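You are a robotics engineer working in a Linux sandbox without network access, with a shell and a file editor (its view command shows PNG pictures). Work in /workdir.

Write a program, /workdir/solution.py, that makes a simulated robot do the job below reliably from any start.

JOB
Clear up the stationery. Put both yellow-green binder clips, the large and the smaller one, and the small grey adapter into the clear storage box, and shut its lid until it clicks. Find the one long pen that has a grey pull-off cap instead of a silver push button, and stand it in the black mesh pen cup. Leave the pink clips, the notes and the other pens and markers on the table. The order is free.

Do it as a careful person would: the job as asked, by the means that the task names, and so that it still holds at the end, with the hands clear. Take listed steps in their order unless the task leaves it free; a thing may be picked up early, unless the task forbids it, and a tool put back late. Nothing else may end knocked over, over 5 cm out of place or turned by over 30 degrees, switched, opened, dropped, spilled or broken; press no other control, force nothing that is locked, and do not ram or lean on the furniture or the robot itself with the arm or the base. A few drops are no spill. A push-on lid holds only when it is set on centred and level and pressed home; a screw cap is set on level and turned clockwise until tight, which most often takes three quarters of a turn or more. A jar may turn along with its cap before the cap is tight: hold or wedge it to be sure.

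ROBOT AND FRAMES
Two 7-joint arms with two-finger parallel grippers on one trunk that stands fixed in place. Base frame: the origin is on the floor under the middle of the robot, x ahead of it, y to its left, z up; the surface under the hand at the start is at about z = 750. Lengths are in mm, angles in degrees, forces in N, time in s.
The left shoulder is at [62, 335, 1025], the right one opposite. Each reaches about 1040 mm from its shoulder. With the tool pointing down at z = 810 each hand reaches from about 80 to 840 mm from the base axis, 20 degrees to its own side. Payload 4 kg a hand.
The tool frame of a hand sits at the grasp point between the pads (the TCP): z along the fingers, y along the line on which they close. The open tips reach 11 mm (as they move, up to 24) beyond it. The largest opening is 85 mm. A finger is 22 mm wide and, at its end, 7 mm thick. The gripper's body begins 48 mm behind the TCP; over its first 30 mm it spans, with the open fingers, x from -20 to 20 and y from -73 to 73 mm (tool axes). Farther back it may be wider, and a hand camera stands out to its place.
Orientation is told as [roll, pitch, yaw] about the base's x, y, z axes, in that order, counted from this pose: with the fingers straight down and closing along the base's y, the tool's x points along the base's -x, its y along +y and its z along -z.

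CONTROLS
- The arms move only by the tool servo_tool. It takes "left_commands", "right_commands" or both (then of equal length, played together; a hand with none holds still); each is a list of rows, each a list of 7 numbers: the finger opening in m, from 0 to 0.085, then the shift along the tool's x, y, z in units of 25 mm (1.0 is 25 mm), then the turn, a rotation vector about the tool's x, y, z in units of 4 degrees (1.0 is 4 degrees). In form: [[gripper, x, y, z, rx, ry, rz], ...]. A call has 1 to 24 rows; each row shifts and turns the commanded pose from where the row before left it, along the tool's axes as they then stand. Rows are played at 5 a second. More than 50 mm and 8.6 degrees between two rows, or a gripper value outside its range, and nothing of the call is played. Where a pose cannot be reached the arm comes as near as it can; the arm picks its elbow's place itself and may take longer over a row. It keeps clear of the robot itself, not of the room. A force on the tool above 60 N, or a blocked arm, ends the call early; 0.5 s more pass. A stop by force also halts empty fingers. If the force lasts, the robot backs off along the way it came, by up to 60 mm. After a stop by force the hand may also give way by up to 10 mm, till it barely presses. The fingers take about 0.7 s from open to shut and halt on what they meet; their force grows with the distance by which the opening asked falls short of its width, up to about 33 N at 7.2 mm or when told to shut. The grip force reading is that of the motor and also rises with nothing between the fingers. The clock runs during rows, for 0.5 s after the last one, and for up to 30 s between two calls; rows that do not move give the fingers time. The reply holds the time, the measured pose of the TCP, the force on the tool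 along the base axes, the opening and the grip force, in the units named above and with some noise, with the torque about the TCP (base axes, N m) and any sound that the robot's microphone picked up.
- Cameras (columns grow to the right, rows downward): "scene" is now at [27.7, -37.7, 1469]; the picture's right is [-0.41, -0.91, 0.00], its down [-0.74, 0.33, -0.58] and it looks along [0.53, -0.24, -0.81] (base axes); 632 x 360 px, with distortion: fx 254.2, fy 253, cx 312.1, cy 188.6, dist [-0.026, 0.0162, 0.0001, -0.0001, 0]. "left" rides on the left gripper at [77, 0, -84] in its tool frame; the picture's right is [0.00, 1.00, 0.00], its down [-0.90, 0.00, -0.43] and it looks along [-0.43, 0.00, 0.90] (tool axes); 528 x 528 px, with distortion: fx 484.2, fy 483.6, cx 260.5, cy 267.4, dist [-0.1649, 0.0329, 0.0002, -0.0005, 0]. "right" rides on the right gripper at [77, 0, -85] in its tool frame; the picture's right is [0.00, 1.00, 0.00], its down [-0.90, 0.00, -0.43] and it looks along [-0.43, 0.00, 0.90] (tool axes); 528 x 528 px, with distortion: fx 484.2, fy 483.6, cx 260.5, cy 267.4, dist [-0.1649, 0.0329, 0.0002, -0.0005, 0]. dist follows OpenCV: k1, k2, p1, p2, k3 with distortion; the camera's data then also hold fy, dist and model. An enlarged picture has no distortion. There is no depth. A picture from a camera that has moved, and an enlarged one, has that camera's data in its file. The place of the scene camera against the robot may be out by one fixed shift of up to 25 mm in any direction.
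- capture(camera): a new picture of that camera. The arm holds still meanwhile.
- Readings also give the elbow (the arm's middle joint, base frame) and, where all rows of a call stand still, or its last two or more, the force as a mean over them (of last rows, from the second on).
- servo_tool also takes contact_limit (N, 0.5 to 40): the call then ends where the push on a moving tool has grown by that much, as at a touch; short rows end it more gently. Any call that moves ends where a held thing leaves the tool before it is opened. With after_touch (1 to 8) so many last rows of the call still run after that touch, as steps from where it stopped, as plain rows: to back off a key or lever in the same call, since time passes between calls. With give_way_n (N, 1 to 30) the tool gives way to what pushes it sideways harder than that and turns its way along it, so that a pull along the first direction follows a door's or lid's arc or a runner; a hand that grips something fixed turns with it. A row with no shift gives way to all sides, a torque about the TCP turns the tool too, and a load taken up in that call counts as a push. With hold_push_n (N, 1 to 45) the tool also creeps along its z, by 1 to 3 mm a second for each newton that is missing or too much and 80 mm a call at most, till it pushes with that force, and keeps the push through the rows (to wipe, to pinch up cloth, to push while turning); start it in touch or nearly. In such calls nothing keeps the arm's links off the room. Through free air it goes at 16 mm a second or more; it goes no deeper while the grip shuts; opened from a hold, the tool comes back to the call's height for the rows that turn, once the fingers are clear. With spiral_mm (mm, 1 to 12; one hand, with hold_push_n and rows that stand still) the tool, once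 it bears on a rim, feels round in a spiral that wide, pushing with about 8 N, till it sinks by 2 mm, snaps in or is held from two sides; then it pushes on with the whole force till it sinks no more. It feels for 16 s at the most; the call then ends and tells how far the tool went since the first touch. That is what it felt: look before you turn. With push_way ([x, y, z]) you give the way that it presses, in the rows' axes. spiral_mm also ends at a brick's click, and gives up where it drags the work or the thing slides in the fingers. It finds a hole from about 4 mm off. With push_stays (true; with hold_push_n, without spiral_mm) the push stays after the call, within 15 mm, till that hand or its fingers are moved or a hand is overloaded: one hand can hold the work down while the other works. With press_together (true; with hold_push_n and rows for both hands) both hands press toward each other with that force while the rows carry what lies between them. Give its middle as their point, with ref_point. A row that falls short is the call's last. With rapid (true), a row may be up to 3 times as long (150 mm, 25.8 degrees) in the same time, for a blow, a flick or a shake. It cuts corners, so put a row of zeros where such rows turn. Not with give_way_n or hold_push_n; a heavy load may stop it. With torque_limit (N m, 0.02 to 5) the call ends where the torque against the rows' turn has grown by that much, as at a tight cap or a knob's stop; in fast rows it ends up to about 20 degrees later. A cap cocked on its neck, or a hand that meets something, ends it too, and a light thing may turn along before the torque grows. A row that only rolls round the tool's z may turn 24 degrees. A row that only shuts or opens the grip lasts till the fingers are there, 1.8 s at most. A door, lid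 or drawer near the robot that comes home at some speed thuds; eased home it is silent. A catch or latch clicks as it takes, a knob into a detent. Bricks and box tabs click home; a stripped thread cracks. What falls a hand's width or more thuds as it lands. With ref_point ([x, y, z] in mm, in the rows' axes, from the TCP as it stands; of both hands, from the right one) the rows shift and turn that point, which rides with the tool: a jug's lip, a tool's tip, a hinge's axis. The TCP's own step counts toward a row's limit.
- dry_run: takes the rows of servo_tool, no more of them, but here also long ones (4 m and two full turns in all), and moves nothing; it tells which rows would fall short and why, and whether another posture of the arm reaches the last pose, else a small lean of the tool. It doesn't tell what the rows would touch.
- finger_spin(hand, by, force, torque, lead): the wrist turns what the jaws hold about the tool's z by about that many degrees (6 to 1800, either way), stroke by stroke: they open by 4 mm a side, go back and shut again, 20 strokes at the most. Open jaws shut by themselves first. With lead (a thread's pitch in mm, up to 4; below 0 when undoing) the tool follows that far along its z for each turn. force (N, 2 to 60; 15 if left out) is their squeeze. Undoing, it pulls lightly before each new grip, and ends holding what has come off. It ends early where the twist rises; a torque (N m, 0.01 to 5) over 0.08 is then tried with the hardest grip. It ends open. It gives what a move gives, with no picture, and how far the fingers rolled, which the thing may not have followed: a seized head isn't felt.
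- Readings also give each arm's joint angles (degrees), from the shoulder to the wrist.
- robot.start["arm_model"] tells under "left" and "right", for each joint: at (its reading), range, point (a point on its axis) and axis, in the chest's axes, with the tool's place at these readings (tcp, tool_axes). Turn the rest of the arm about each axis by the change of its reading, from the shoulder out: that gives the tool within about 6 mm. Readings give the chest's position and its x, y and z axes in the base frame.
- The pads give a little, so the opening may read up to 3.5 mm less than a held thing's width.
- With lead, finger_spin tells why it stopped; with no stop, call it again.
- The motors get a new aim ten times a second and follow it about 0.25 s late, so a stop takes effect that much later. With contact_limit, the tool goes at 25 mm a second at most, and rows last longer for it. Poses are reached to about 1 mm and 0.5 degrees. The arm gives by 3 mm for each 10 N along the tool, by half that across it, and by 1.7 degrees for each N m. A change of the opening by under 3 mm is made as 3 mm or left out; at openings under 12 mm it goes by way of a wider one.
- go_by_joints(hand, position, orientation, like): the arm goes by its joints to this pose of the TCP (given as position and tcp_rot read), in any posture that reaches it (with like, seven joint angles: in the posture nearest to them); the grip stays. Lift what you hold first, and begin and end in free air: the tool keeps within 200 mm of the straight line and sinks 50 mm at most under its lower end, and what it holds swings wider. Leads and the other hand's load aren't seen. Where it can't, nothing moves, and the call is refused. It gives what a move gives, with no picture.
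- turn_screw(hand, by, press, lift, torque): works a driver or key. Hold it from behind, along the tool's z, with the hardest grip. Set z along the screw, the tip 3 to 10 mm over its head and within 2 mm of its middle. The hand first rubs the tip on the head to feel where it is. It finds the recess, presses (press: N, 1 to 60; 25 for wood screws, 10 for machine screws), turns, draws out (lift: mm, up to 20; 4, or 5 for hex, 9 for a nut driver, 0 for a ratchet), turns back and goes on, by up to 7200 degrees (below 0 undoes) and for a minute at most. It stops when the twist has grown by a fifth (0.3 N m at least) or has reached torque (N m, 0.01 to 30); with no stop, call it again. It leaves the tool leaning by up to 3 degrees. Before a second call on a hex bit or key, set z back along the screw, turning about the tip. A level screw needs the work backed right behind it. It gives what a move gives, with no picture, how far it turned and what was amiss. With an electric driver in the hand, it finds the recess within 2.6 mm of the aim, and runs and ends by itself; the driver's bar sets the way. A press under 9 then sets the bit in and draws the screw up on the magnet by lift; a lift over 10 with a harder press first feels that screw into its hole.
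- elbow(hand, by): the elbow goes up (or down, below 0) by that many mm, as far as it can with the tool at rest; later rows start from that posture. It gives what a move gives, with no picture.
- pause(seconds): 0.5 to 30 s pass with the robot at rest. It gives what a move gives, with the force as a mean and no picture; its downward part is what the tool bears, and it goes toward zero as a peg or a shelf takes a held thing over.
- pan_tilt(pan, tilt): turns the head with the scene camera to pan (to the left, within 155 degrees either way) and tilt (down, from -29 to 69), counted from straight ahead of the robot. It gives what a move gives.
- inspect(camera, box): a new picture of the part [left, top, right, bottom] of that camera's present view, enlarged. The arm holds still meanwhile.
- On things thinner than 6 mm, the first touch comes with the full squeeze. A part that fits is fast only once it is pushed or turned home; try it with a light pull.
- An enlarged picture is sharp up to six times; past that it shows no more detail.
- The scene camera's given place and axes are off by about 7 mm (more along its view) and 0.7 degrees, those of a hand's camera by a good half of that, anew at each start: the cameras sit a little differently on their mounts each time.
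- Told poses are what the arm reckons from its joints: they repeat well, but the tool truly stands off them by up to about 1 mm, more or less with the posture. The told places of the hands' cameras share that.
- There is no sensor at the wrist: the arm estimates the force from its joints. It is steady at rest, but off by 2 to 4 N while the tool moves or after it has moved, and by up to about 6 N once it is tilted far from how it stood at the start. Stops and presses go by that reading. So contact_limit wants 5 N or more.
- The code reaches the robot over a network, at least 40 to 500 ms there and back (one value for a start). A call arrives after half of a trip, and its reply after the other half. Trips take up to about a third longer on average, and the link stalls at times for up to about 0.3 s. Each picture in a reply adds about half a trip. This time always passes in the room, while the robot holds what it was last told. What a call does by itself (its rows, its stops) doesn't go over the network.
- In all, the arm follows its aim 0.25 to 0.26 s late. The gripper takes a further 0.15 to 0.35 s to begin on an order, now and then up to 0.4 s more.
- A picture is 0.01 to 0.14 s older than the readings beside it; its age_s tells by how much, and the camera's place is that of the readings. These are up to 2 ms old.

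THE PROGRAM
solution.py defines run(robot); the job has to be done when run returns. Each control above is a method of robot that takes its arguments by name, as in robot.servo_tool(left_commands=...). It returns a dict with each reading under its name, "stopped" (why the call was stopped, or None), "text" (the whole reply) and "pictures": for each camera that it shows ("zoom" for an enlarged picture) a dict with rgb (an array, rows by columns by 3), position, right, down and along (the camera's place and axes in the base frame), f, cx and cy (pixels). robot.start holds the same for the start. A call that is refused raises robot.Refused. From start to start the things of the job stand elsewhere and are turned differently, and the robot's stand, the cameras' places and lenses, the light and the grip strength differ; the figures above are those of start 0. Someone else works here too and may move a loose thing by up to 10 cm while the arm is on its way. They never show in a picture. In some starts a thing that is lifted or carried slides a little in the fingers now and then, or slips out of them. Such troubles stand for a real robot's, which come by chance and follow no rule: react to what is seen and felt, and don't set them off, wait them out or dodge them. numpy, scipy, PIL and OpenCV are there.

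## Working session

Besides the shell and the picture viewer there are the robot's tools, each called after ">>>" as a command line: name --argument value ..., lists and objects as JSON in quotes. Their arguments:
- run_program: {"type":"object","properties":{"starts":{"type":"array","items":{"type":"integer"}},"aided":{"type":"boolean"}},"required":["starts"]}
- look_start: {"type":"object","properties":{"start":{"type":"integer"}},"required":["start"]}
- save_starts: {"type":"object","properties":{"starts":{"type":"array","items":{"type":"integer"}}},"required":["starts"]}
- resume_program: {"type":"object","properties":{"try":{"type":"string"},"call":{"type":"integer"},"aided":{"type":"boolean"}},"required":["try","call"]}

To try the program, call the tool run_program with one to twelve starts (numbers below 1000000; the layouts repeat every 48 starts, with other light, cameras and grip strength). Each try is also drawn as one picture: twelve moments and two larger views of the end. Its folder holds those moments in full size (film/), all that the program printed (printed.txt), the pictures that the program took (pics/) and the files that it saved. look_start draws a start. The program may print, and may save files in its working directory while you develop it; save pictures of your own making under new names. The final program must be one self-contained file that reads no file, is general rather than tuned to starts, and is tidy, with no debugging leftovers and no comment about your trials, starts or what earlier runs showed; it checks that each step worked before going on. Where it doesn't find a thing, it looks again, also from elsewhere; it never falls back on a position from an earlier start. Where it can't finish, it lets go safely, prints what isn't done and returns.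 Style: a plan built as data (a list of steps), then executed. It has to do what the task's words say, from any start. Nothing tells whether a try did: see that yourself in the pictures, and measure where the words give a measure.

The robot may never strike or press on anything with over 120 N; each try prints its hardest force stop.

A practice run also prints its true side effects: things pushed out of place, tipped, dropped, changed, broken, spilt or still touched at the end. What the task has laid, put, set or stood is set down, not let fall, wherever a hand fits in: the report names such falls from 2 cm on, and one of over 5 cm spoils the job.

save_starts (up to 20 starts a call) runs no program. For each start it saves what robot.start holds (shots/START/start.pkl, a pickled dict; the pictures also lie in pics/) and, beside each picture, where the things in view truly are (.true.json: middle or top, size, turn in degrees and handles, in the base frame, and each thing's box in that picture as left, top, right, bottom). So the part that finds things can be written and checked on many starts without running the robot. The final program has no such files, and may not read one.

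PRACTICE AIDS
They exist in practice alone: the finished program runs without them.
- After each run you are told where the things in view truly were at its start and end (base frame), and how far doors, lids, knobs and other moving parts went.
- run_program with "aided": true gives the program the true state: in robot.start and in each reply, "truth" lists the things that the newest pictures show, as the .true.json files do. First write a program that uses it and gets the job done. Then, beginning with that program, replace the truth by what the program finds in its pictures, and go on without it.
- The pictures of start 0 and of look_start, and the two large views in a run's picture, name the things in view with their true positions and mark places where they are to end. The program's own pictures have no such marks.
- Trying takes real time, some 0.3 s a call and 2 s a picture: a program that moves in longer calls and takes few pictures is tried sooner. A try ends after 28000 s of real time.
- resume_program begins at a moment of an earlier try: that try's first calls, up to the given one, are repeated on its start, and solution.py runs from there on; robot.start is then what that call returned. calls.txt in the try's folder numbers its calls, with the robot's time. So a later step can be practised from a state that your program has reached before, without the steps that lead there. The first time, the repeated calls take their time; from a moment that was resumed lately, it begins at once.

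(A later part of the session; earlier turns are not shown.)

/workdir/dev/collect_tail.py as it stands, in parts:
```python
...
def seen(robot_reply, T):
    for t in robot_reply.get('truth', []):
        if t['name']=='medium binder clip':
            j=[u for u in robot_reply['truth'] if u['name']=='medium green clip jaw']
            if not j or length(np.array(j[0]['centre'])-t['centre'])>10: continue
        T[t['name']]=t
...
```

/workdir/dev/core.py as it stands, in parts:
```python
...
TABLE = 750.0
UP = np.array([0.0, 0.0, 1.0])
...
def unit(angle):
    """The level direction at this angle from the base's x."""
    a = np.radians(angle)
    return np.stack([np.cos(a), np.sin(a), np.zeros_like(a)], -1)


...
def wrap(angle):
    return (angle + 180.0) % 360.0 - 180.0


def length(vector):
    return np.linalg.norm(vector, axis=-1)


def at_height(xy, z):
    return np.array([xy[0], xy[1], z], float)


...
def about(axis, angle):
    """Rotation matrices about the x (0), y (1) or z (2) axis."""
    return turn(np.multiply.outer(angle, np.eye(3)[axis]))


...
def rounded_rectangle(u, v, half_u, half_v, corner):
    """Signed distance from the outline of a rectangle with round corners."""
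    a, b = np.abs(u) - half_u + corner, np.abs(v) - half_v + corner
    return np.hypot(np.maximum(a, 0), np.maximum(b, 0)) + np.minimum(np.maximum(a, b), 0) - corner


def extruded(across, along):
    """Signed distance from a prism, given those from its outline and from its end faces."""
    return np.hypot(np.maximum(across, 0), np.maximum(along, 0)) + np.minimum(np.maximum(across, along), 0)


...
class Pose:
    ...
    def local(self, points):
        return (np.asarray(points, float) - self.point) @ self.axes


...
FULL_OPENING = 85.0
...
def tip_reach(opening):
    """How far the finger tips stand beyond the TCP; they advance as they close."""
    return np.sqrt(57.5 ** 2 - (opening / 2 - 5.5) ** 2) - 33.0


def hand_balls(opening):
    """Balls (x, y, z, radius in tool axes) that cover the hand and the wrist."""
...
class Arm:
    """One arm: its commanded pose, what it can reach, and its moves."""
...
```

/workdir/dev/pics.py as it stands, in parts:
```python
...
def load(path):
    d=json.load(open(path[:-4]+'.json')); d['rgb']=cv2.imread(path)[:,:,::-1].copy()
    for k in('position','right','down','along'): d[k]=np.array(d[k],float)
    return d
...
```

View /workdir/viz/a.png

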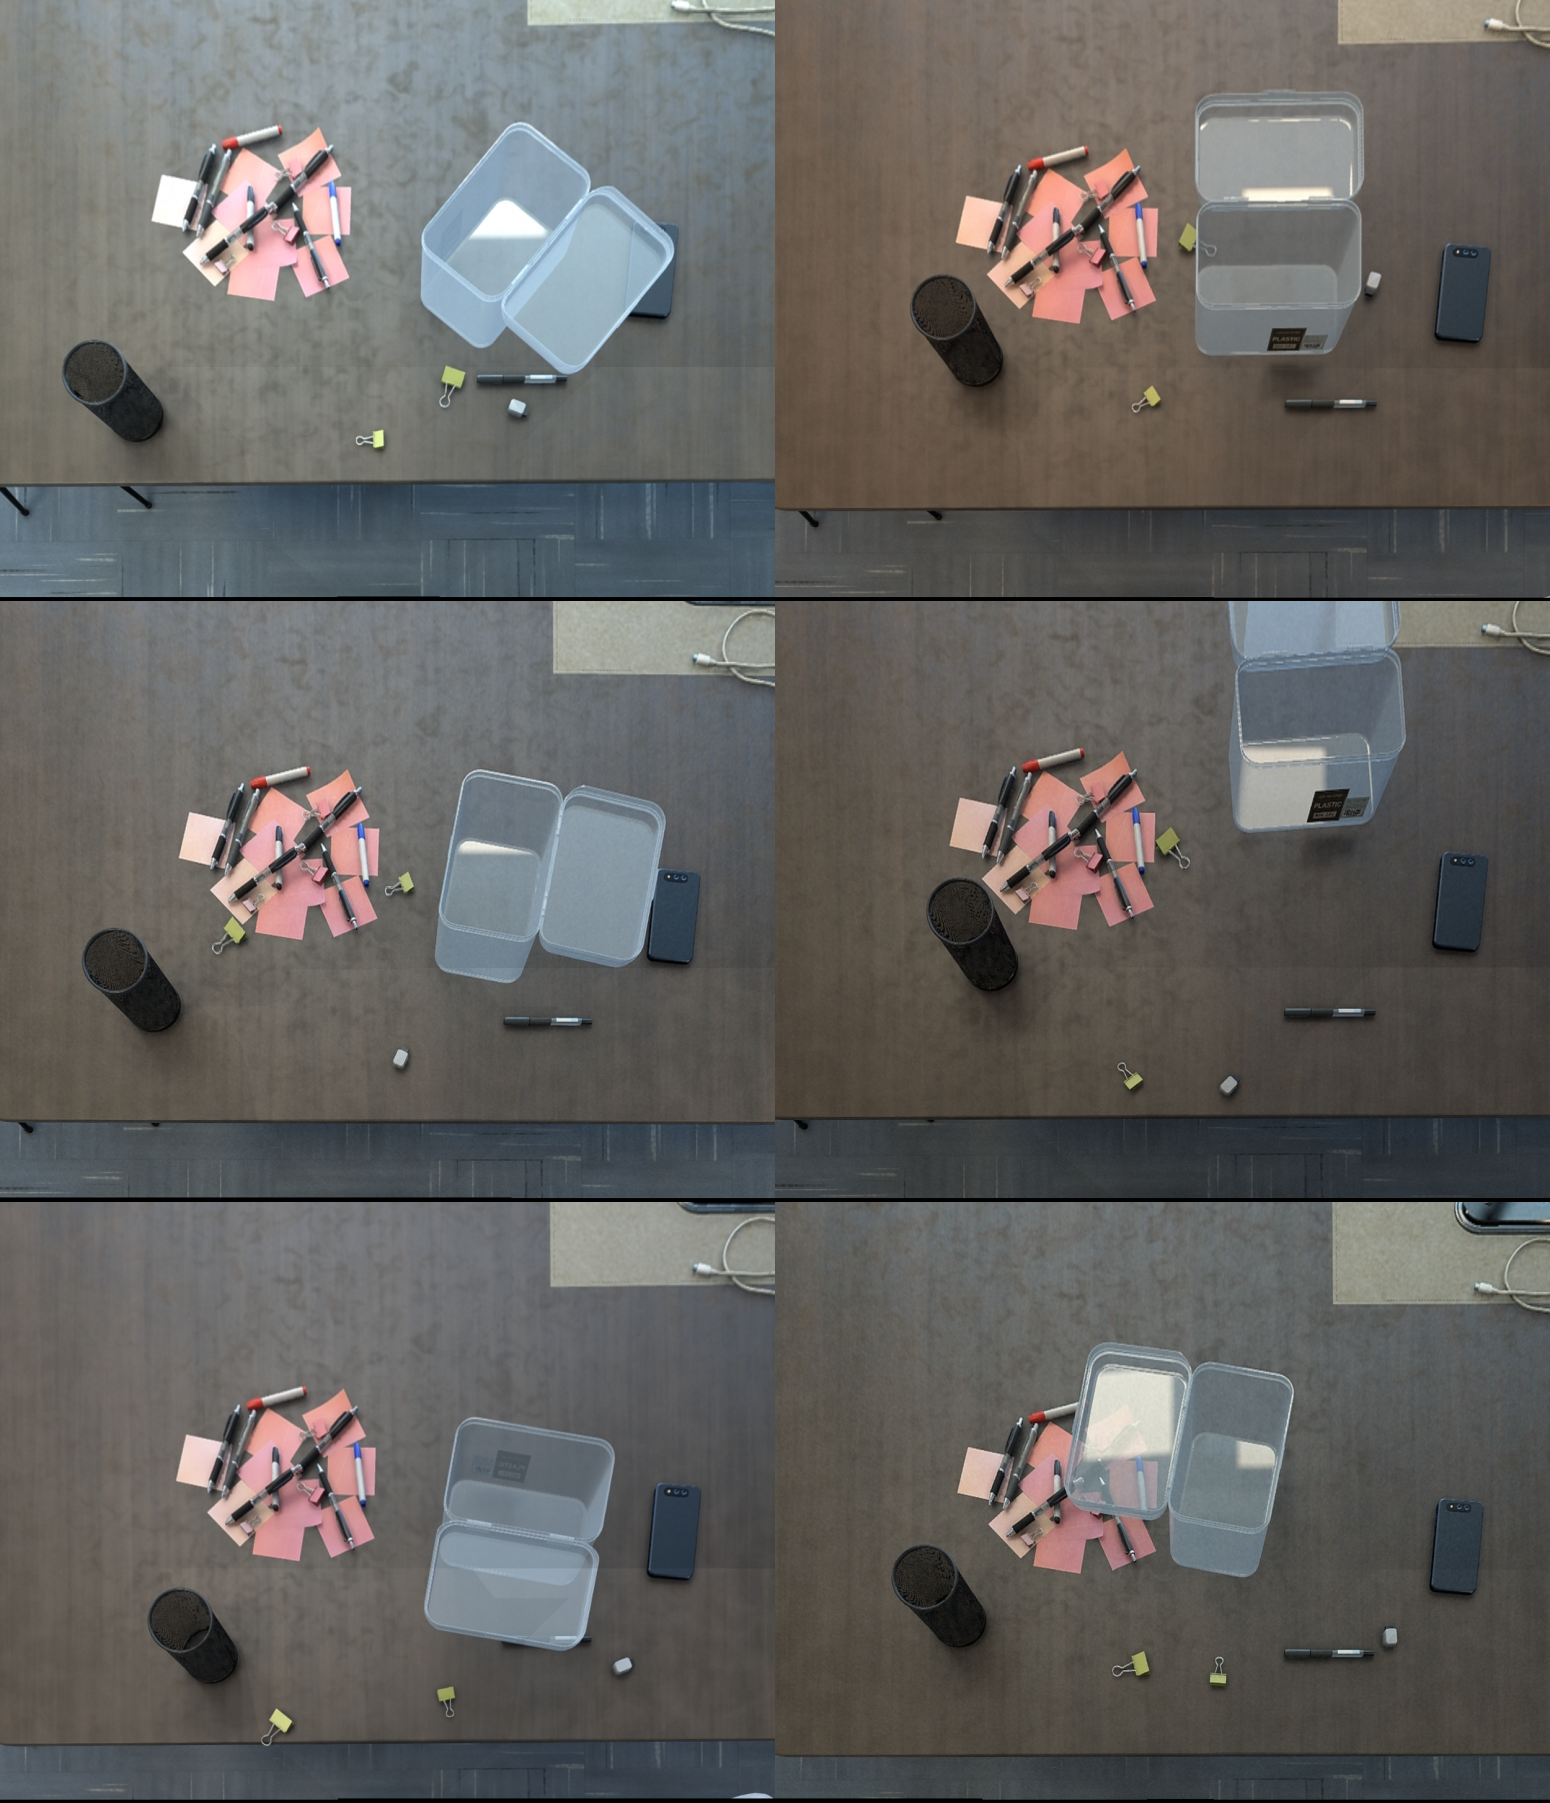

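```bash
cd /workdir; cat > src/c_things.py <<'E'

# --------------------------------------------------------------------------- the things

def outline(half_u, half_v, corner, z, count=6):
    """Points round a rectangle with round corners, at the height z."""
    angles = np.concatenate([np.linspace(a, a + 90, count) for a in (0, 90, 180, 270)])
    middles = np.repeat([(1, 1, 0), (-1, 1, 0), (-1, -1, 0), (1, -1, 0)], count, 0) * [half_u - corner, half_v - corner, 0]
    return middles + corner * unit(angles) + z * UP


@dataclass
class Placed:
    """Something that stands on the table, with the frame u (along yaw), v, height above the table."""
    xy: np.ndarray
    yaw: float = 0.0

    @property
    def frame(self):
        return Pose(at_height(self.xy, TABLE), about(2, self.yaw))


@dataclass
class Box(Placed):
    """The storage box; u points to the hinge. The lid's frame is: out from the hinge, v, out of its top."""
    lid: float = 182.0

    HALF_U, HALF_V, HEIGHT, FLOOR = 71.5, 111.0, 95.0, 2.5
    HINGE_HEIGHT, LID_LENGTH, LID_TOP, OPEN = 93.0, 146.0, 16.5, 182.0

    @property
    def lid_frame(self):
        axes = about(2, self.yaw + 180.0) @ about(1, -self.lid)
        return Pose(self.frame.place([self.HALF_U, 0, self.HINGE_HEIGHT]), axes)

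    def solids(self):
        body = np.vstack([outline(71.5, 111, 27, 94.5), outline(71.5, 111, 27, 89), outline(68.5, 108, 24, 0.5)])
        lid = np.vstack([outline(73, 113, 29, -3), outline(73, 113, 29, 6), outline(67, 107, 24, 16)]) + [72, 0, 0]
        return [self.frame.place(body), self.lid_frame.place(lid)]

    def from_walls(self, points):
        u, v, z = np.moveaxis(self.frame.local(points), -1, 0)
        across = rounded_rectangle(u, v, self.HALF_U - 2.5, self.HALF_V - 2.5, 25)
        return extruded(np.abs(across) - 2.5, z - self.HEIGHT)

    def from_lid(self, points):
        r, v, h = np.moveaxis(self.lid_frame.local(points), -1, 0)
        skirt = extruded(rounded_rectangle(r - 73, v, 74, 113, 29), np.abs(h - 1.5) - 5)
        return np.minimum(skirt, extruded(rounded_rectangle(r - 72, v, 69, 109, 25), np.abs(h - 10) - 6.5))

    def distance(self, points):
        return np.minimum(self.from_walls(points), self.from_lid(points))

    def holds(self, xy):
        u, v, _ = self.frame.local(at_height(xy, TABLE))
        return rounded_rectangle(u, v, self.HALF_U, self.HALF_V, 27) < 0


@dataclass
class Cup(Placed):
    RADIUS, HEIGHT, FLOOR = 45.0, 97.0, 3.0

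    def solids(self):
        rings = [outline(r, r, r, z, 10) for r, z in ((self.RADIUS, self.HEIGHT - 2), (self.RADIUS - 2, 2))]
        return [self.frame.place(np.vstack(rings))]

    def distance(self, points):
        return extruded(np.abs(length(points[..., :2] - self.xy) - self.RADIUS + 2) - 2, points[..., 2] - TABLE - self.HEIGHT)

E
cat > src/d_vision.py <<'E'

# --------------------------------------------------------------------------- seeing

WORK_AREA = ((190.0, 1130.0), (-560.0, 620.0))


class View:
    """A picture with its camera; `hidden` marks the pixels that show the robot's own fingers."""

    def __init__(self, picture, shift=np.zeros(3)):
        self.data = picture
        self.position = np.array(picture["position"], float) + shift
        self.axes = np.array([picture["right"], picture["down"], picture["along"]], float).T
        self.log = np.log(np.asarray(picture["rgb"], np.float32) + 8)
        self.hidden = np.zeros(self.log.shape[:2], np.uint8)

    def project(self, points):
        x, y, z = np.moveaxis((points - self.position) @ self.axes, -1, 0)
        z = np.maximum(z, 1.0)
        x, y = np.clip(x / z, -1.3, 1.3), np.clip(y / z, -1.3, 1.3)
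        k1, k2, p1, p2, k3 = self.data.get("dist", np.zeros(5))
        r = x * x + y * y
        radial = 1 + r * (k1 + r * (k2 + r * k3))
        x, y = x * radial + 2 * p1 * x * y + p2 * (r + 2 * x * x), y * radial + p1 * (r + 2 * y * y) + 2 * p2 * x * y
        f = self.data["f"]
        return np.stack([f * x + self.data["cx"], self.data.get("fy", f) * y + self.data["cy"]], -1)

    def margin(self, pixels):
        """How far these pixels lie inside the picture; below zero where it shows nothing of the room."""
        rows, columns = self.hidden.shape
        inside = np.minimum(pixels, [columns - 1, rows - 1] - pixels).min(-1)
        x, y = np.moveaxis(np.clip(pixels, 0, [columns - 1, rows - 1]).astype(int), -1, 0)
        return np.where(self.hidden[y, x], -1.0, inside)

    def hide(self, pose, balls):
        centres = pose.place(balls[:, :3])
        depths = (centres - self.position) @ self.axes[:, 2]
        for pixel, depth, radius in zip(self.project(centres), depths, balls[:, 3]):
            if depth > 45:
                cv2.circle(self.hidden, tuple(pixel.astype(int)), int(self.data["f"] * (1.2 * radius + 2) / depth), 1, -1)


def pick_up(image, pixels):
    pixels = pixels.astype(np.float32)
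    return cv2.remap(image, pixels[..., 0], pixels[..., 1], cv2.INTER_LINEAR, borderMode=cv2.BORDER_REPLICATE)


class PlanView:
    """The views laid flat on a level plane: rows run along x, columns along y."""

    def __init__(self, views, z, area, cell):
        self.origin, self.cell = np.array([area[0][0], area[1][0]]), cell
        x, y = np.meshgrid(np.arange(*area[0], cell), np.arange(*area[1], cell), indexing="ij")
        self.points = np.stack([x, y, np.full_like(x, z)], -1)
        self.log, best = np.zeros(x.shape + (3,), np.float32), np.zeros(x.shape)
        for view in views:
            pixels = view.project(self.points)
            margin = view.margin(pixels)
            pixel_size = (view.position[2] - z) / view.data["f"]
            image = cv2.GaussianBlur(view.log, (0, 0), max(0.5, 0.4 * cell / pixel_size))
            self.log[margin > best] = pick_up(image, pixels)[margin > best]
            best = np.maximum(best, margin)
        self.seen = best > 0
        if self.seen.any():
            self.log[~self.seen] = np.median(self.log[self.seen], 0)

    def xy(self, row, column):
        return self.origin + self.cell * np.array([row, column], float)

    def read(self, image, points):
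        cells = (np.asarray(points)[..., :2] - self.origin) / self.cell
        return ndimage.map_coordinates(image, np.moveaxis(cells, -1, 0), order=1, mode="nearest")

    def disc(self, diameter):
        size = int(diameter / self.cell) | 1
        return cv2.getStructuringElement(cv2.MORPH_ELLIPSE, (size, size))


def around(xy, reach):
    return [(xy[0] - reach, xy[0] + reach), (xy[1] - reach, xy[1] + reach)]


def silhouette(view, solids, spacing):
    """Points on the joint outline of convex solids, as weights of their corners, with outward normals."""
    corners = [view.project(solid).astype(np.float32) for solid in solids]
    hulls = [cv2.convexHull(c, returnPoints=False)[:, 0] for c in corners]
    offsets = np.cumsum([0] + [len(c) for c in corners])
    weights, normals = [], []
    for n, (pixels, hull) in enumerate(zip(corners, hulls)):
        ring = np.append(hull, hull[0])
        run = np.append(0, np.cumsum(length(np.diff(pixels[ring], axis=0))))
        for place in np.interp(np.arange(0, run[-1], spacing), run, np.arange(len(ring))):
            side = min(int(place), len(hull) - 1)
            a, b, t = ring[side], ring[side + 1], place - side
            edge = pixels[b] - pixels[a]
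            normal = np.array([edge[1], -edge[0]]) / (length(edge) + 1e-9)
            beside = tuple(map(float, pixels[a] + t * edge + 3 * normal))
            if all(cv2.pointPolygonTest(c[h], beside, False) < 0 for c, h in zip(corners, hulls)):
                weight = np.zeros(offsets[-1])
                weight[offsets[n] + a], weight[offsets[n] + b] = 1 - t, t
                weights.append(weight)
                normals.append(normal)
    return np.reshape(weights, (-1, offsets[-1])), np.reshape(normals, (-1, 2))


def fit_silhouette(views, solids_at, guess, shade, searches=(10, 6, 3, 2), contrast=0.04):
    """Moves a model until its outline lies on edges where `shade` falls outward.

    `shade` holds weights for the log colours; None takes any edge.
    Returns the model's parameters and the share of its visible outline that found an edge.
    """
    images = [cv2.GaussianBlur(v.log @ np.float32(shade or (1 / 3,) * 3), (0, 0), 0.9) for v in views]
    values, share = np.array(guess, float), 0.0
    for search in searches:
        steps = np.arange(-search - 1, search + 1.01, 0.5)
        corners = [np.vstack(solids_at(values + nudge)) for nudge in np.vstack([0 * values, 0.1 * np.eye(len(values))])]
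        slopes, offsets, found = [], [], []
        for view, image in zip(views, images):
            weights, normals = silhouette(view, solids_at(values), 5.0)
            pixels = [view.project(weights @ c) for c in corners]
            line = pixels[0][:, None] + steps[:, None] * normals[:, None]
            shown = view.margin(line).min(1) > 0
            if shown.any():
                profile = pick_up(image, line[shown])
                fall = (profile[:, :-4] - profile[:, 4:]) / 2
                fall = np.maximum(fall, 0) if shade else np.abs(fall)
                best = (np.sqrt(fall) * np.exp(-0.3 * (steps[2:-2] / search) ** 2)).argmax(1)
                offsets.append(steps[2:-2][best])
                found.append(fall[np.arange(len(best)), best] > contrast)
                slopes.append(np.stack([((p - pixels[0]) * normals).sum(1)[shown] / 0.1 for p in pixels[1:]], 1))
        if not found or np.concatenate(found).sum() < 20:
            return values, 0.0
        slopes, offsets, found = np.vstack(slopes), np.concatenate(offsets), np.concatenate(found)
        change = np.zeros(len(values))
        for _ in range(8):
            trust = found / (1 + ((offsets - slopes @ change) / (0.3 * search + 0.3)) ** 2) ** 2
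            change = np.linalg.solve(slopes.T * trust @ slopes + 0.3 * np.eye(len(values)), slopes.T * trust @ offsets)
        values += change
        share = np.mean(found & (np.abs(offsets - slopes @ change) < 1.6))
    return values, share


def camera_shift(view, pose):
    """How far the hand camera truly sits from its given place (tool axes), from where it sees the open fingers."""
    tip, half = tip_reach(FULL_OPENING), FULL_OPENING / 2
    pad, back = outline(11, 18.7, 4, 0) + [0, tip - 18.7, 0], outline(7, 20, 3, 0) + [0, tip - 27, 0]
    solids = [np.array([(x, side * (half + y), z) for x, z, _ in shape for y in faces])
              for shape, faces in ((pad, (0, 7)), (back, (7, 13.5))) for side in (-1, 1)]
    fits = [fit_silhouette([view], lambda shift: [pose.place(s - shift) for s in solids], (x, y, 0), None, (14, 8, 4, 2, 2))
            for x, y in product((-3, 3), (-3, 3))]
    return max(fits, key=lambda fit: fit[1])


def peaks(score, count, apart):
    """The cells of the highest values that lie some cells apart."""
    score = score.copy()
    for _ in range(count):
        row, column = np.unravel_index(score.argmax(), score.shape)
        yield row, column, score[row, column]
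        score[max(0, row - apart):row + apart, max(0, column - apart):column + apart] = -np.inf


def find_box(views, area, lid=Box.OPEN, yaw=None):
    """The box, by the rims of its body and its open lid, or by the shut lid's; `yaw` is a rough guess if known."""
    plan = PlanView(views, TABLE + Box.HINGE_HEIGHT, area, 2.5)
    slope = sum(1j ** axis * ndimage.gaussian_filter(plan.log[..., 2], 0.8, order=np.eye(2, dtype=int)[axis]) for axis in (0, 1))
    edges = slope ** 2 / (np.abs(slope) ** 2 + 0.03 ** 2) * ndimage.binary_erosion(plan.seen, iterations=3)
    u, v = np.mgrid[-80:81, -80:81] * plan.cell
    middles = (-Box.HALF_U, Box.HALF_U) if lid > 90 else (0.0,)
    yaws = np.arange(0.0, 180.0, 3.0) if yaw is None else yaw + np.arange(-30.0, 31.0, 3.0)
    scores = []
    for angle in yaws:
        c, s, _ = unit(angle)
        rim = np.min([rounded_rectangle(u * c + v * s - m, v * c - u * s, 70, 110, 27) for m in middles], 0)
        normal = sum(1j ** axis * np.gradient(rim, plan.cell, axis=axis) for axis in (0, 1))
        pattern = normal ** 2 * np.exp(-0.5 * (rim / 3) ** 2)
        scores.append(sum(cv2.filter2D(np.float32(part(edges)), -1, np.float32(part(pattern)), borderType=cv2.BORDER_CONSTANT)
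                          for part in (np.real, np.imag)))
    scores, fits = np.array(scores), []
    for row, column, _ in peaks(scores.max(0), 2, 8):
        for flip in (0, 180) if yaw is None else (0,):
            angle = yaws[scores[:, row, column].argmax()] + flip
            guess = [*(plan.xy(row, column) + middles[0] * unit(angle)[:2]), angle]
            fits.append(fit_silhouette(views, lambda p: Box(p[:2], p[2], lid).solids(), guess, (0, 0, 1)))
    values, share = max(fits, key=lambda fit: fit[1])
    print('   box',[round(f[1],2) for f in fits]) #DBG
    return Box(values[:2], wrap(values[2]), lid) if share > 0.4 else None


def find_cup(views, area):
    """The pen cup: a dark patch that has the outline of the upright cylinder."""
    plan = PlanView(views, TABLE + Cup.HEIGHT / 2, area, 3.0)
    shade = plan.log.mean(-1)
    dark = np.float32(np.clip(np.percentile(shade, 60) - shade, 0, 0.6))
    inner, outer = (np.float32(plan.disc(size)) for size in (84, 190))
    score = cv2.filter2D(dark, -1, inner / inner.sum()) - cv2.filter2D(dark, -1, outer / outer.sum())
    fits = [fit_silhouette(views, lambda p: Cup(p).solids(), plan.xy(row, column), (-0.4, -0.4, -0.2), (24, 14, 8, 4, 2))
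            for row, column, _ in peaks(score, 5, 8)]
    values, share = max(fits, key=lambda fit: fit[1])
    print('   cup',[round(f[1],2) for f in fits]) #DBG
    return Cup(values) if share > 0.5 else None

E
cat > dev/build.sh <<'E'
#!/bin/bash
cd /workdir; cat src/[a-z]_*.py > dev/core.py
E
chmod +x dev/build.sh; dev/build.sh; cd dev; cat > t3.py <<'E'
from core import *
import pickle,glob,json,time
from pics import load
np.set_printoptions(precision=1,suppress=True,linewidth=170)
out=[];ims=[]
for s in range(30):
    class R: start=pickle.load(open(f'../shots/{s}/start.pkl','rb'))
    for side in('left','right'):
        a=Arm(R,side); v=View(R.start['pictures'][side])
        sh,q=camera_shift(v,a.pose); out.append([*sh,q])
out=np.array(out); print(np.round(out[:,3],2)); print(out.mean(0),out.std(0))
E
time python3 t3.py; cat > t4.py <<'E'
from core import *
import pickle,glob,json,time
from pics import load
np.set_printoptions(precision=1,suppress=True,linewidth=170)
def toolpose(v):
    C=np.array([[0,1,0],[-.9025,0,-.4308],[-.4308,0,.9025]]).T
    R=v.axes@C.T; return Pose(v.position-R@np.array([77.4,0,-84.5]),R)
def dataset(s):
    d=f'../runs/007_start{s}'; T=json.load(open(d+'/truth.json'))
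    class R: start=pickle.load(open(f'../shots/{s}/start.pkl','rb'))
    sh={side:camera_shift(View(R.start['pictures'][side]),Arm(R,side).pose)[0] for side in('left','right')}
    Z=[View(load(f)) for f in sorted(glob.glob(d+'/pics/*zoom.png'))]
    Hs=[]
    for f in sorted(glob.glob(d+'/pics/*t.png'))[2:]:
        side='left' if 'left' in f else 'right'; p=load(f); P=toolpose(View(p)); v=View(p,P.axes@sh[side]); v.hide(P,hand_balls(85)); Hs.append(v)
    return T,Z,Hs
if __name__=='__main__':
  for s in (1,3,9,12,14,15,16,22):
    T,Z,Hs=dataset(s); t=time.time()
    b=find_box(Z,WORK_AREA); tb=T['storage box']; t1=time.time()-t
    e=lambda b:(b.xy-tb['centre'][:2],round(wrap(b.yaw-tb['yaw']),1)) if b else None
    print(s,'scene',e(b),round(t1,1),'hand',*[e(find_box([h],around(b.xy,350),yaw=b.yaw)) for h in Hs[:2]])
    c=find_cup(Z,WORK_AREA); tc=T['pen cup']['centre'][:2]
    c2=find_cup([Hs[-1]],around(c.xy,170))
    print('  cup',c.xy-tc,c2 and c2.xy-tc)
E
python3 t4.py
```

```text
[1.  0.9 0.9 0.9 1.  0.9 1.  0.9 1.  0.9 1.  0.9 0.9 0.9 0.9 0.8 1.  0.9 0.9 1.  0.9 0.8 1.  0.9 0.9 0.9 0.6 0.9 0.5 0.8 0.9 0.9 0.9 0.8 0.9 0.6 0.9 0.9 0.5 1.  0.9 0.5
 1.  0.6 0.6 1.  0.9 0.8 0.9 0.9 0.8 0.6 0.6 1.  0.9 0.9 1.  0.6 0.9 0.9]
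[-0.3 -0.   0.1  0.8] [2.4 2.7 3.9 0.1]
   box [np.float64(0.68), np.float64(0.71), np.float64(0.23), np.float64(0.43)]
   box [np.float64(0.65), np.float64(0.75)]
   box [np.float64(0.84), np.float64(0.67)]
1 scene (array([-46.9, 137.3]), np.float64(179.3)) 1.4 hand (array([-1.9,  3.2]), np.float64(-179.2)) (array([-62.1, 128. ]), np.float64(-179.1))
   cup [np.float64(0.31), np.float64(0.96), np.float64(0.31), np.float64(0.19), np.float64(0.2)]
   cup [np.float64(0.38), 0.0, 0.0, 0.0, 0.0]
  cup [ 9.  14.8] None
   box [np.float64(0.52), np.float64(0.58), np.float64(0.24), np.float64(0.21)]
   box [np.float64(0.7), np.float64(0.44)]
   box [np.float64(0.85), np.float64(0.63)]
3 scene (array([ 13.8, -11. ]), np.float64(0.2)) 1.5 hand (array([0.5, 1.3]), np.float64(0.8)) (array([1.6, 1.9]), np.float64(0.7))
   cup [np.float64(0.32), np.float64(0.76), np.float64(0.29), np.float64(0.77), np.float64(0.81)]
   cup [np.float64(0.29), np.float64(0.79), np.float64(0.29), np.float64(0.84), 0.0]
  cup [11.4 -2.6] [-0.4  4. ]
   box [np.float64(0.65), np.float64(0.66), np.float64(0.56), np.float64(0.74)]
   box [np.float64(0.92), np.float64(0.65)]
   box [np.float64(0.87), np.float64(0.7)]
9 scene (array([180.,  -6.]), np.float64(-179.2)) 1.2 hand (array([139.7,   3.6]), np.float64(-179.5)) (array([139.3,   1.5]), np.float64(-179.9))
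   cup [np.float64(0.32), np.float64(0.86), np.float64(0.39), np.float64(0.86), np.float64(0.86)]
   cup [np.float64(0.25), np.float64(0.8), np.float64(0.73), np.float64(0.25), np.float64(0.13)]
  cup [22.1 -2.2] [ 0.2 -0. ]
   box [np.float64(0.61), np.float64(0.59), np.float64(0.39), np.float64(0.29)]
   box [np.float64(0.7), np.float64(0.69)]
   box [np.float64(0.89), np.float64(0.65)]
12 scene (array([ -0.8, -10.8]), np.float64(0.3)) 1.2 hand (array([ 1.7, -3.1]), np.float64(0.2)) (array([ 1.5, -2.2]), np.float64(0.4))
   cup [np.float64(0.48), np.float64(0.75), np.float64(0.34), 0.0, np.float64(0.76)]
   cup [np.float64(0.22), np.float64(0.71), np.float64(0.33), np.float64(0.29), np.float64(0.3)]
  cup [-2.  -4.1] [ 2.6 -1.5]
   box [np.float64(0.65), np.float64(0.47), np.float64(0.81), np.float64(0.43)]
   box [np.float64(0.67), np.float64(0.5)]
   box [np.float64(0.96), np.float64(0.62)]
14 scene (array([  3.8, -11.7]), np.float64(-0.1)) 1.3 hand (array([ 5.8, -0.4]), np.float64(0.4)) (array([ 4.6, -1.3]), np.float64(0.4))
   cup [np.float64(0.32), np.float64(0.74), np.float64(0.7), 0.0, np.float64(0.34)]
   cup [np.float64(0.32), np.float64(0.88), np.float64(0.85), np.float64(0.32), 0.0]
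  cup [-5.  -6.6] [2.2 2.1]
   box [np.float64(0.37), np.float64(0.8), np.float64(0.38), np.float64(0.16)]
   box [np.float64(0.78), np.float64(0.5)]
   box [np.float64(0.93), np.float64(0.66)]
15 scene (array([-1.1, -4.8]), np.float64(-0.3)) 1.3 hand (array([-0.9, -0.8]), np.float64(0.6)) (array([ 0. , -0.2]), np.float64(0.5))
   cup [np.float64(0.5), np.float64(0.37), np.float64(0.88), np.float64(0.34), np.float64(0.46)]
   cup [np.float64(0.71), 0.0, np.float64(0.64), np.float64(0.31), np.float64(0.26)]
  cup [1.8 1.3] [-0.6 -1.7]
   box [np.float64(0.53), np.float64(0.43), np.float64(0.35), np.float64(0.35)]
   box [np.float64(0.79), np.float64(0.67)]
   box [np.float64(0.82), np.float64(0.62)]
16 scene (array([18.6,  5.3]), np.float64(0.1)) 1.4 hand (array([2.3, 0.8]), np.float64(-0.4)) (array([3.7, 0.1]), np.float64(-0.4))
   cup [np.float64(0.3), np.float64(0.85), np.float64(0.85), np.float64(0.85), np.float64(0.3)]
   cup [np.float64(0.25), np.float64(0.27), np.float64(0.73), 0.0, np.float64(0.73)]
  cup [16.4  3.4] [ 1.9 -0.7]
   box [np.float64(0.49), np.float64(0.42), np.float64(0.5), np.float64(0.45)]
   box [np.float64(0.85), np.float64(0.36)]
   box [np.float64(0.85), np.float64(0.62)]
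22 scene (array([24.2, -5.5]), np.float64(-0.8)) 1.2 hand (array([-3. , -2.7]), np.float64(-0.2)) (array([-2.5, -1.8]), np.float64(-0.4))
   cup [np.float64(0.4), np.float64(0.92), np.float64(0.78), np.float64(0.92), np.float64(0.92)]
   cup [np.float64(0.93), np.float64(0.28), np.float64(0.93), np.float64(0.23), np.float64(0.24)]
  cup [12.3  3.1] [ 4.7 -2.7]
real	0m11.459s
user	0m10.967s
sys	0m0.235s
```

```bash
cd /workdir; cat src/a_base.py src/b_arm.py
```

```text
"""Clear up the stationery: two clips and the adapter into the box, lid shut, capped pen into the cup.

Lengths are in mm, angles in degrees, forces in N, all in the robot's base frame.
"""
from dataclasses import dataclass, field, replace
from itertools import product

import cv2
import numpy as np
from scipy import ndimage, optimize
from scipy.spatial.transform import Rotation

TABLE = 750.0
UP = np.array([0.0, 0.0, 1.0])


class Trouble(Exception):
    """A step did not work out; the message says what was seen or felt."""


# --------------------------------------------------------------------------- geometry

def unit(angle):
    """The level direction at this angle from the base's x."""
    a = np.radians(angle)
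    return np.stack([np.cos(a), np.sin(a), np.zeros_like(a)], -1)


def bearing(vector):
    vector = np.asarray(vector, float)
    return np.degrees(np.arctan2(vector[..., 1], vector[..., 0]))


def wrap(angle):
    return (angle + 180.0) % 360.0 - 180.0


def length(vector):
    return np.linalg.norm(vector, axis=-1)


def at_height(xy, z):
    return np.array([xy[0], xy[1], z], float)


def turn(rotvec):
    """Rotation matrices from rotation vectors in degrees."""
    return Rotation.from_rotvec(np.asarray(rotvec, float), degrees=True).as_matrix()


def about(axis, angle):
    """Rotation matrices about the x (0), y (1) or z (2) axis."""
    return turn(np.multiply.outer(angle, np.eye(3)[axis]))


def angle_between(a, b):
    return np.degrees(Rotation.from_matrix(a.T @ b).magnitude())


def aim(facing, tilt=0.0, heading=0.0):
    """Tool axes: fingers down, camera on the side `facing`, then the fingers tilted toward `heading`."""
    swing = turn(np.asarray(tilt, float)[..., None] * unit(np.asarray(heading) - 90.0))
    return swing @ about(2, facing) @ np.diag([1.0, -1.0, -1.0])


def unaim(axes):
    """The facing, tilt and heading of these tool axes."""
    tilt, heading = np.degrees(np.arccos(np.clip(-axes[2, 2], -1, 1))), bearing(axes[:, 2])
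    return bearing(turn(-tilt * unit(heading - 90.0)) @ axes[:, 0]), tilt, heading


def rounded_rectangle(u, v, half_u, half_v, corner):
    """Signed distance from the outline of a rectangle with round corners."""
    a, b = np.abs(u) - half_u + corner, np.abs(v) - half_v + corner
    return np.hypot(np.maximum(a, 0), np.maximum(b, 0)) + np.minimum(np.maximum(a, b), 0) - corner


def extruded(across, along):
    """Signed distance from a prism, given those from its outline and from its end faces."""
    return np.hypot(np.maximum(across, 0), np.maximum(along, 0)) + np.minimum(np.maximum(across, along), 0)


@dataclass
class Pose:
    point: np.ndarray
    axes: np.ndarray

    def moved(self, shift):
        return Pose(self.point + shift, self.axes)

    def backed(self, distance):
        return self.moved(-distance * self.axes[:, 2])

    def place(self, local):
        return np.asarray(local, float) @ self.axes.T + self.point

    def local(self, points):
        return (np.asarray(points, float) - self.point) @ self.axes


def between(a, b, step, step_angle):
    """Poses on the straight way from a to b, b included."""
    rotvec = Rotation.from_matrix(a.axes.T @ b.axes).as_rotvec(degrees=True)
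    count = max(1, int(np.ceil(max(length(b.point - a.point) / step, length(rotvec) / step_angle))))
    return [Pose(a.point + (b.point - a.point) * t, a.axes @ turn(rotvec * t))
            for t in np.arange(1, count + 1) / count]


def sampled(way, step, step_angle):
    return [pose for a, b in zip(way, way[1:]) for pose in between(a, b, step, step_angle)]


# --------------------------------------------------------------------------- the arms

FULL_OPENING = 85.0
ROWS_PER_CALL = 24


def tip_reach(opening):
    """How far the finger tips stand beyond the TCP; they advance as they close."""
    return np.sqrt(57.5 ** 2 - (opening / 2 - 5.5) ** 2) - 33.0


def hand_balls(opening):
    """Balls (x, y, z, radius in tool axes) that cover the hand and the wrist."""
    tip, half = tip_reach(opening), opening / 2
    knee = np.array([np.interp(opening, [0, 32, 85], [56, 61, 66]), np.interp(opening, [0, 32, 85], [-65, -72, -90])])
    outer, inner = np.array([half + 25.5, tip - 46]), np.array([half + 7.5, tip - 39])
    finger = [(x, half + 3.5, tip - z, 3.5) for x in (-7.5, 0, 7.5) for z in (3.5, 9, 15, 22, 29)]
    finger += [(x, half + 9.5, tip - z, 4) for x in (-3.5, 3.5) for z in (11, 18, 25, 32)]
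    finger += [(x, *(outer + (knee - outer) * t), 7.5) for x in (-7, 7) for t in np.linspace(0, 1, 6)]
    finger += [(x, *(inner + ([13, -82] - inner) * t), 8.5) for x in (-11, 11) for t in np.linspace(0, 1, 5)]
    finger += [(0, *(knee + ([31, -88] - knee) * t), 9) for t in (0.35, 0.7)] + [(0, 22, -85, 20)]
    body = [(0, 0, -68, 20)] + [(*(27.5 * unit(a)[:2]), -114, 10.5) for a in range(0, 360, 30)]
    body += [(0, 0, z, 39) for z in (-142, -170, -200, -230)] + [(0, 0, -270, 48), (0, 0, -310, 62)]
    body += [(-49, y, z, 10) for y in (-9, 9) for z in (-92, -112)]
    body += [(82, 0, -101, 19), (52, 0, -118, 9)] + [(62, y, -157, 19) for y in (-34, -17, 0, 17, 34)]
    return np.array(finger + [(x, -y, z, r) for x, y, z, r in finger] + body, float)


def pad_corners(opening):
    return np.array([(x, side * (opening / 2 + y), tip_reach(opening))
                     for x in (-11, 11) for y in (0, 7) for side in (-1, 1)])


class Arm:
    """One arm: its commanded pose, what it can reach, and its moves."""

    def __init__(self, robot, side):
        self.robot, self.side = robot, side
        start = robot.start
        model = start["arm_model"][side]
        joints = np.array(model["point"]) @ np.array(start["chest axes"]) + start["chest position"]
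        self.outward = np.sign(joints[0, 1])
        self.shoulder = joints[1]
        self.upper, self.fore = length(joints[3] - joints[1]), length(joints[5] - joints[3])
        self.wrist = length(np.array(model["tcp"]) - model["point"][5])
        first = np.sign(model["axis"][0][2])
        self.signs = np.array([first, 1, -first, 1, -first, 1, -first])
        self.reply = start
        self.pose = self.measured()
        self.opening = FULL_OPENING
        self.load = None
        self.heard = []

    def read(self, name):
        return self.reply[f"{self.side}_{name}"]

    def measured(self):
        axes = Rotation.from_euler("xyz", self.read("tcp_rot"), degrees=True).as_matrix() @ aim(180.0)
        return Pose(np.array(self.read("position"), float), axes)

    def posture(self, points, axes):
        """Joint angles with the elbow up, and how many mm or degrees they keep from the arm's limits."""
        wrist = points - self.wrist * axes[..., 2]
        ray = wrist - self.shoulder
        span, a, b = length(ray), self.upper, self.fore
        bend = np.arccos(np.clip((span ** 2 - a ** 2 - b ** 2) / (2 * a * b), -1, 1))
        lean = np.degrees(np.arccos(ray[..., 2] / span) - np.arctan2(b * np.sin(bend), a + b * np.cos(bend)))
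        forearm = about(2, bearing(ray)) @ about(1, lean + np.degrees(bend))
        rest = np.swapaxes(forearm, -1, -2) @ axes @ about(2, 180.0)
        flip = np.where(rest[..., 0, 2] < 0, -1.0, 1.0)
        fifth = np.degrees(np.arctan2(flip * rest[..., 1, 2], flip * rest[..., 0, 2]))
        sixth = flip * np.degrees(np.arccos(np.clip(rest[..., 2, 2], -1, 1)))
        last = np.degrees(np.arctan2(flip * rest[..., 2, 1], -flip * rest[..., 2, 0]))
        joints = np.stack([bearing(ray), lean, 0 * lean, np.degrees(bend), fifth, sixth, last], -1) * self.signs
        slack = np.min([a + b - 6 - span, span - 275, 113 - np.abs(sixth), 168 - np.abs(last),
                        length(wrist[..., :2]) - 170, wrist[..., 2] - TABLE - 120], axis=0)
        return joints, slack

    def slack(self, poses):
        return self.posture(np.array([p.point for p in poses]), np.array([p.axes for p in poses]))[1].min()

    def azimuth(self, point):
        return bearing(point - self.shoulder)

    def eased(self, pose):
        """The pose, with the tool tilted about the TCP just enough to bring the wrist within reach."""
        for _ in range(45):
            ray = pose.backed(self.wrist).point - self.shoulder
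            beyond = length(ray) - np.clip(length(ray), 300, self.upper + self.fore - 20)
            axis = np.cross(pose.axes[:, 2], ray)
            if beyond == 0 or length(axis) < 1:
                break
            pose = Pose(pose.point, turn(2 * np.sign(beyond) * axis / length(axis)) @ pose.axes)
        return pose

    def sweep(self, a, b):
        """Poses from a to b in a straight line, turning the way round that the last joint allows."""
        ends = []
        for pose in (a, b):
            facing, tilt, heading = unaim(pose.axes)
            ends.append(np.array([wrap(facing - self.azimuth(pose.point)), *(tilt * unit(heading)[:2])]))
        count = int(np.ceil(max(length(b.point - a.point) / 200, np.abs(ends[1] - ends[0]).max() / 50)))
        way = []
        for t in np.arange(1, count) / max(count, 1):
            point, now = a.point + (b.point - a.point) * t, ends[0] + (ends[1] - ends[0]) * t
            way.append(self.eased(Pose(point, aim(now[0] + self.azimuth(point), length(now[1:]), bearing(now[1:])))))
        return way + [b]

    def rows(self, poses, start):
        rows = []
        for a, b in zip([start] + poses, poses):
            rotvec = Rotation.from_matrix(a.axes.T @ b.axes).as_rotvec(degrees=True)
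            rows.append([float(v) for v in (self.opening / 1000, *a.local(b.point) / 25, *rotvec / 4)])
        return rows

    def can_follow(self, way):
        """Whether the robot itself finds that the arm can follow this way from its present posture."""
        try:
            reply = self.robot.dry_run(**{f"{self.side}_commands": self.rows(way[:ROWS_PER_CALL], self.pose)})
        except self.robot.Refused:
            return False
        return not any("fall short" in key for key in reply)

    def note(self, reply):
        self.reply = reply
        if reply.get("heard"):
            self.heard.append(str(reply["heard"]))

    def follow(self, way, step=45.0, step_angle=8.0, **guards):
        """Servo along the way. Returns why the move ended early, or None."""
        poses = sampled([self.pose] + way, step, step_angle)
        for first in range(0, len(poses), ROWS_PER_CALL):
            part = poses[first:first + ROWS_PER_CALL]
            self.note(self.robot.servo_tool(**{f"{self.side}_commands": self.rows(part, self.pose)}, **guards))
            self.pose, there = part[-1], self.measured()
            give = 5.0 + 0.45 * length(self.read("force"))
            short = length(there.point - self.pose.point) > give or angle_between(there.axes, self.pose.axes) > give / 2
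            if self.reply["stopped"] or short:
                self.pose = there
                return self.reply["stopped"] or "the arm fell short"
        return None

    def settle(self):
        """Takes up what the tool stands off its commanded pose in free air."""
        wanted = self.pose
        self.note(self.robot.pause(seconds=0.5))
        there = self.measured()
        if length(there.point - wanted.point) > 0.7 or angle_between(there.axes, wanted.axes) > 0.6:
            self.pose = there
            self.follow([wanted])

    def swing(self, pose):
        """Goes by the joints into the elbow-up posture at this pose. Returns whether it got there."""
        angles = Rotation.from_matrix(pose.axes @ aim(180.0).T).as_euler("xyz", degrees=True)
        try:
            self.note(self.robot.go_by_joints(hand=self.side, position=pose.point.tolist(), orientation=angles.tolist(),
                                              like=self.posture(pose.point, pose.axes)[0].tolist()))
        except self.robot.Refused:
            return False
        self.pose = self.measured()
        return not self.reply["stopped"]

    def grip(self, opening):
        """Drives the fingers to this opening and returns the width that they stop at."""
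        self.opening = float(opening)
        self.note(self.robot.servo_tool(**{f"{self.side}_commands": self.rows([self.pose] * 3, self.pose)}))
        return self.read("width")
```

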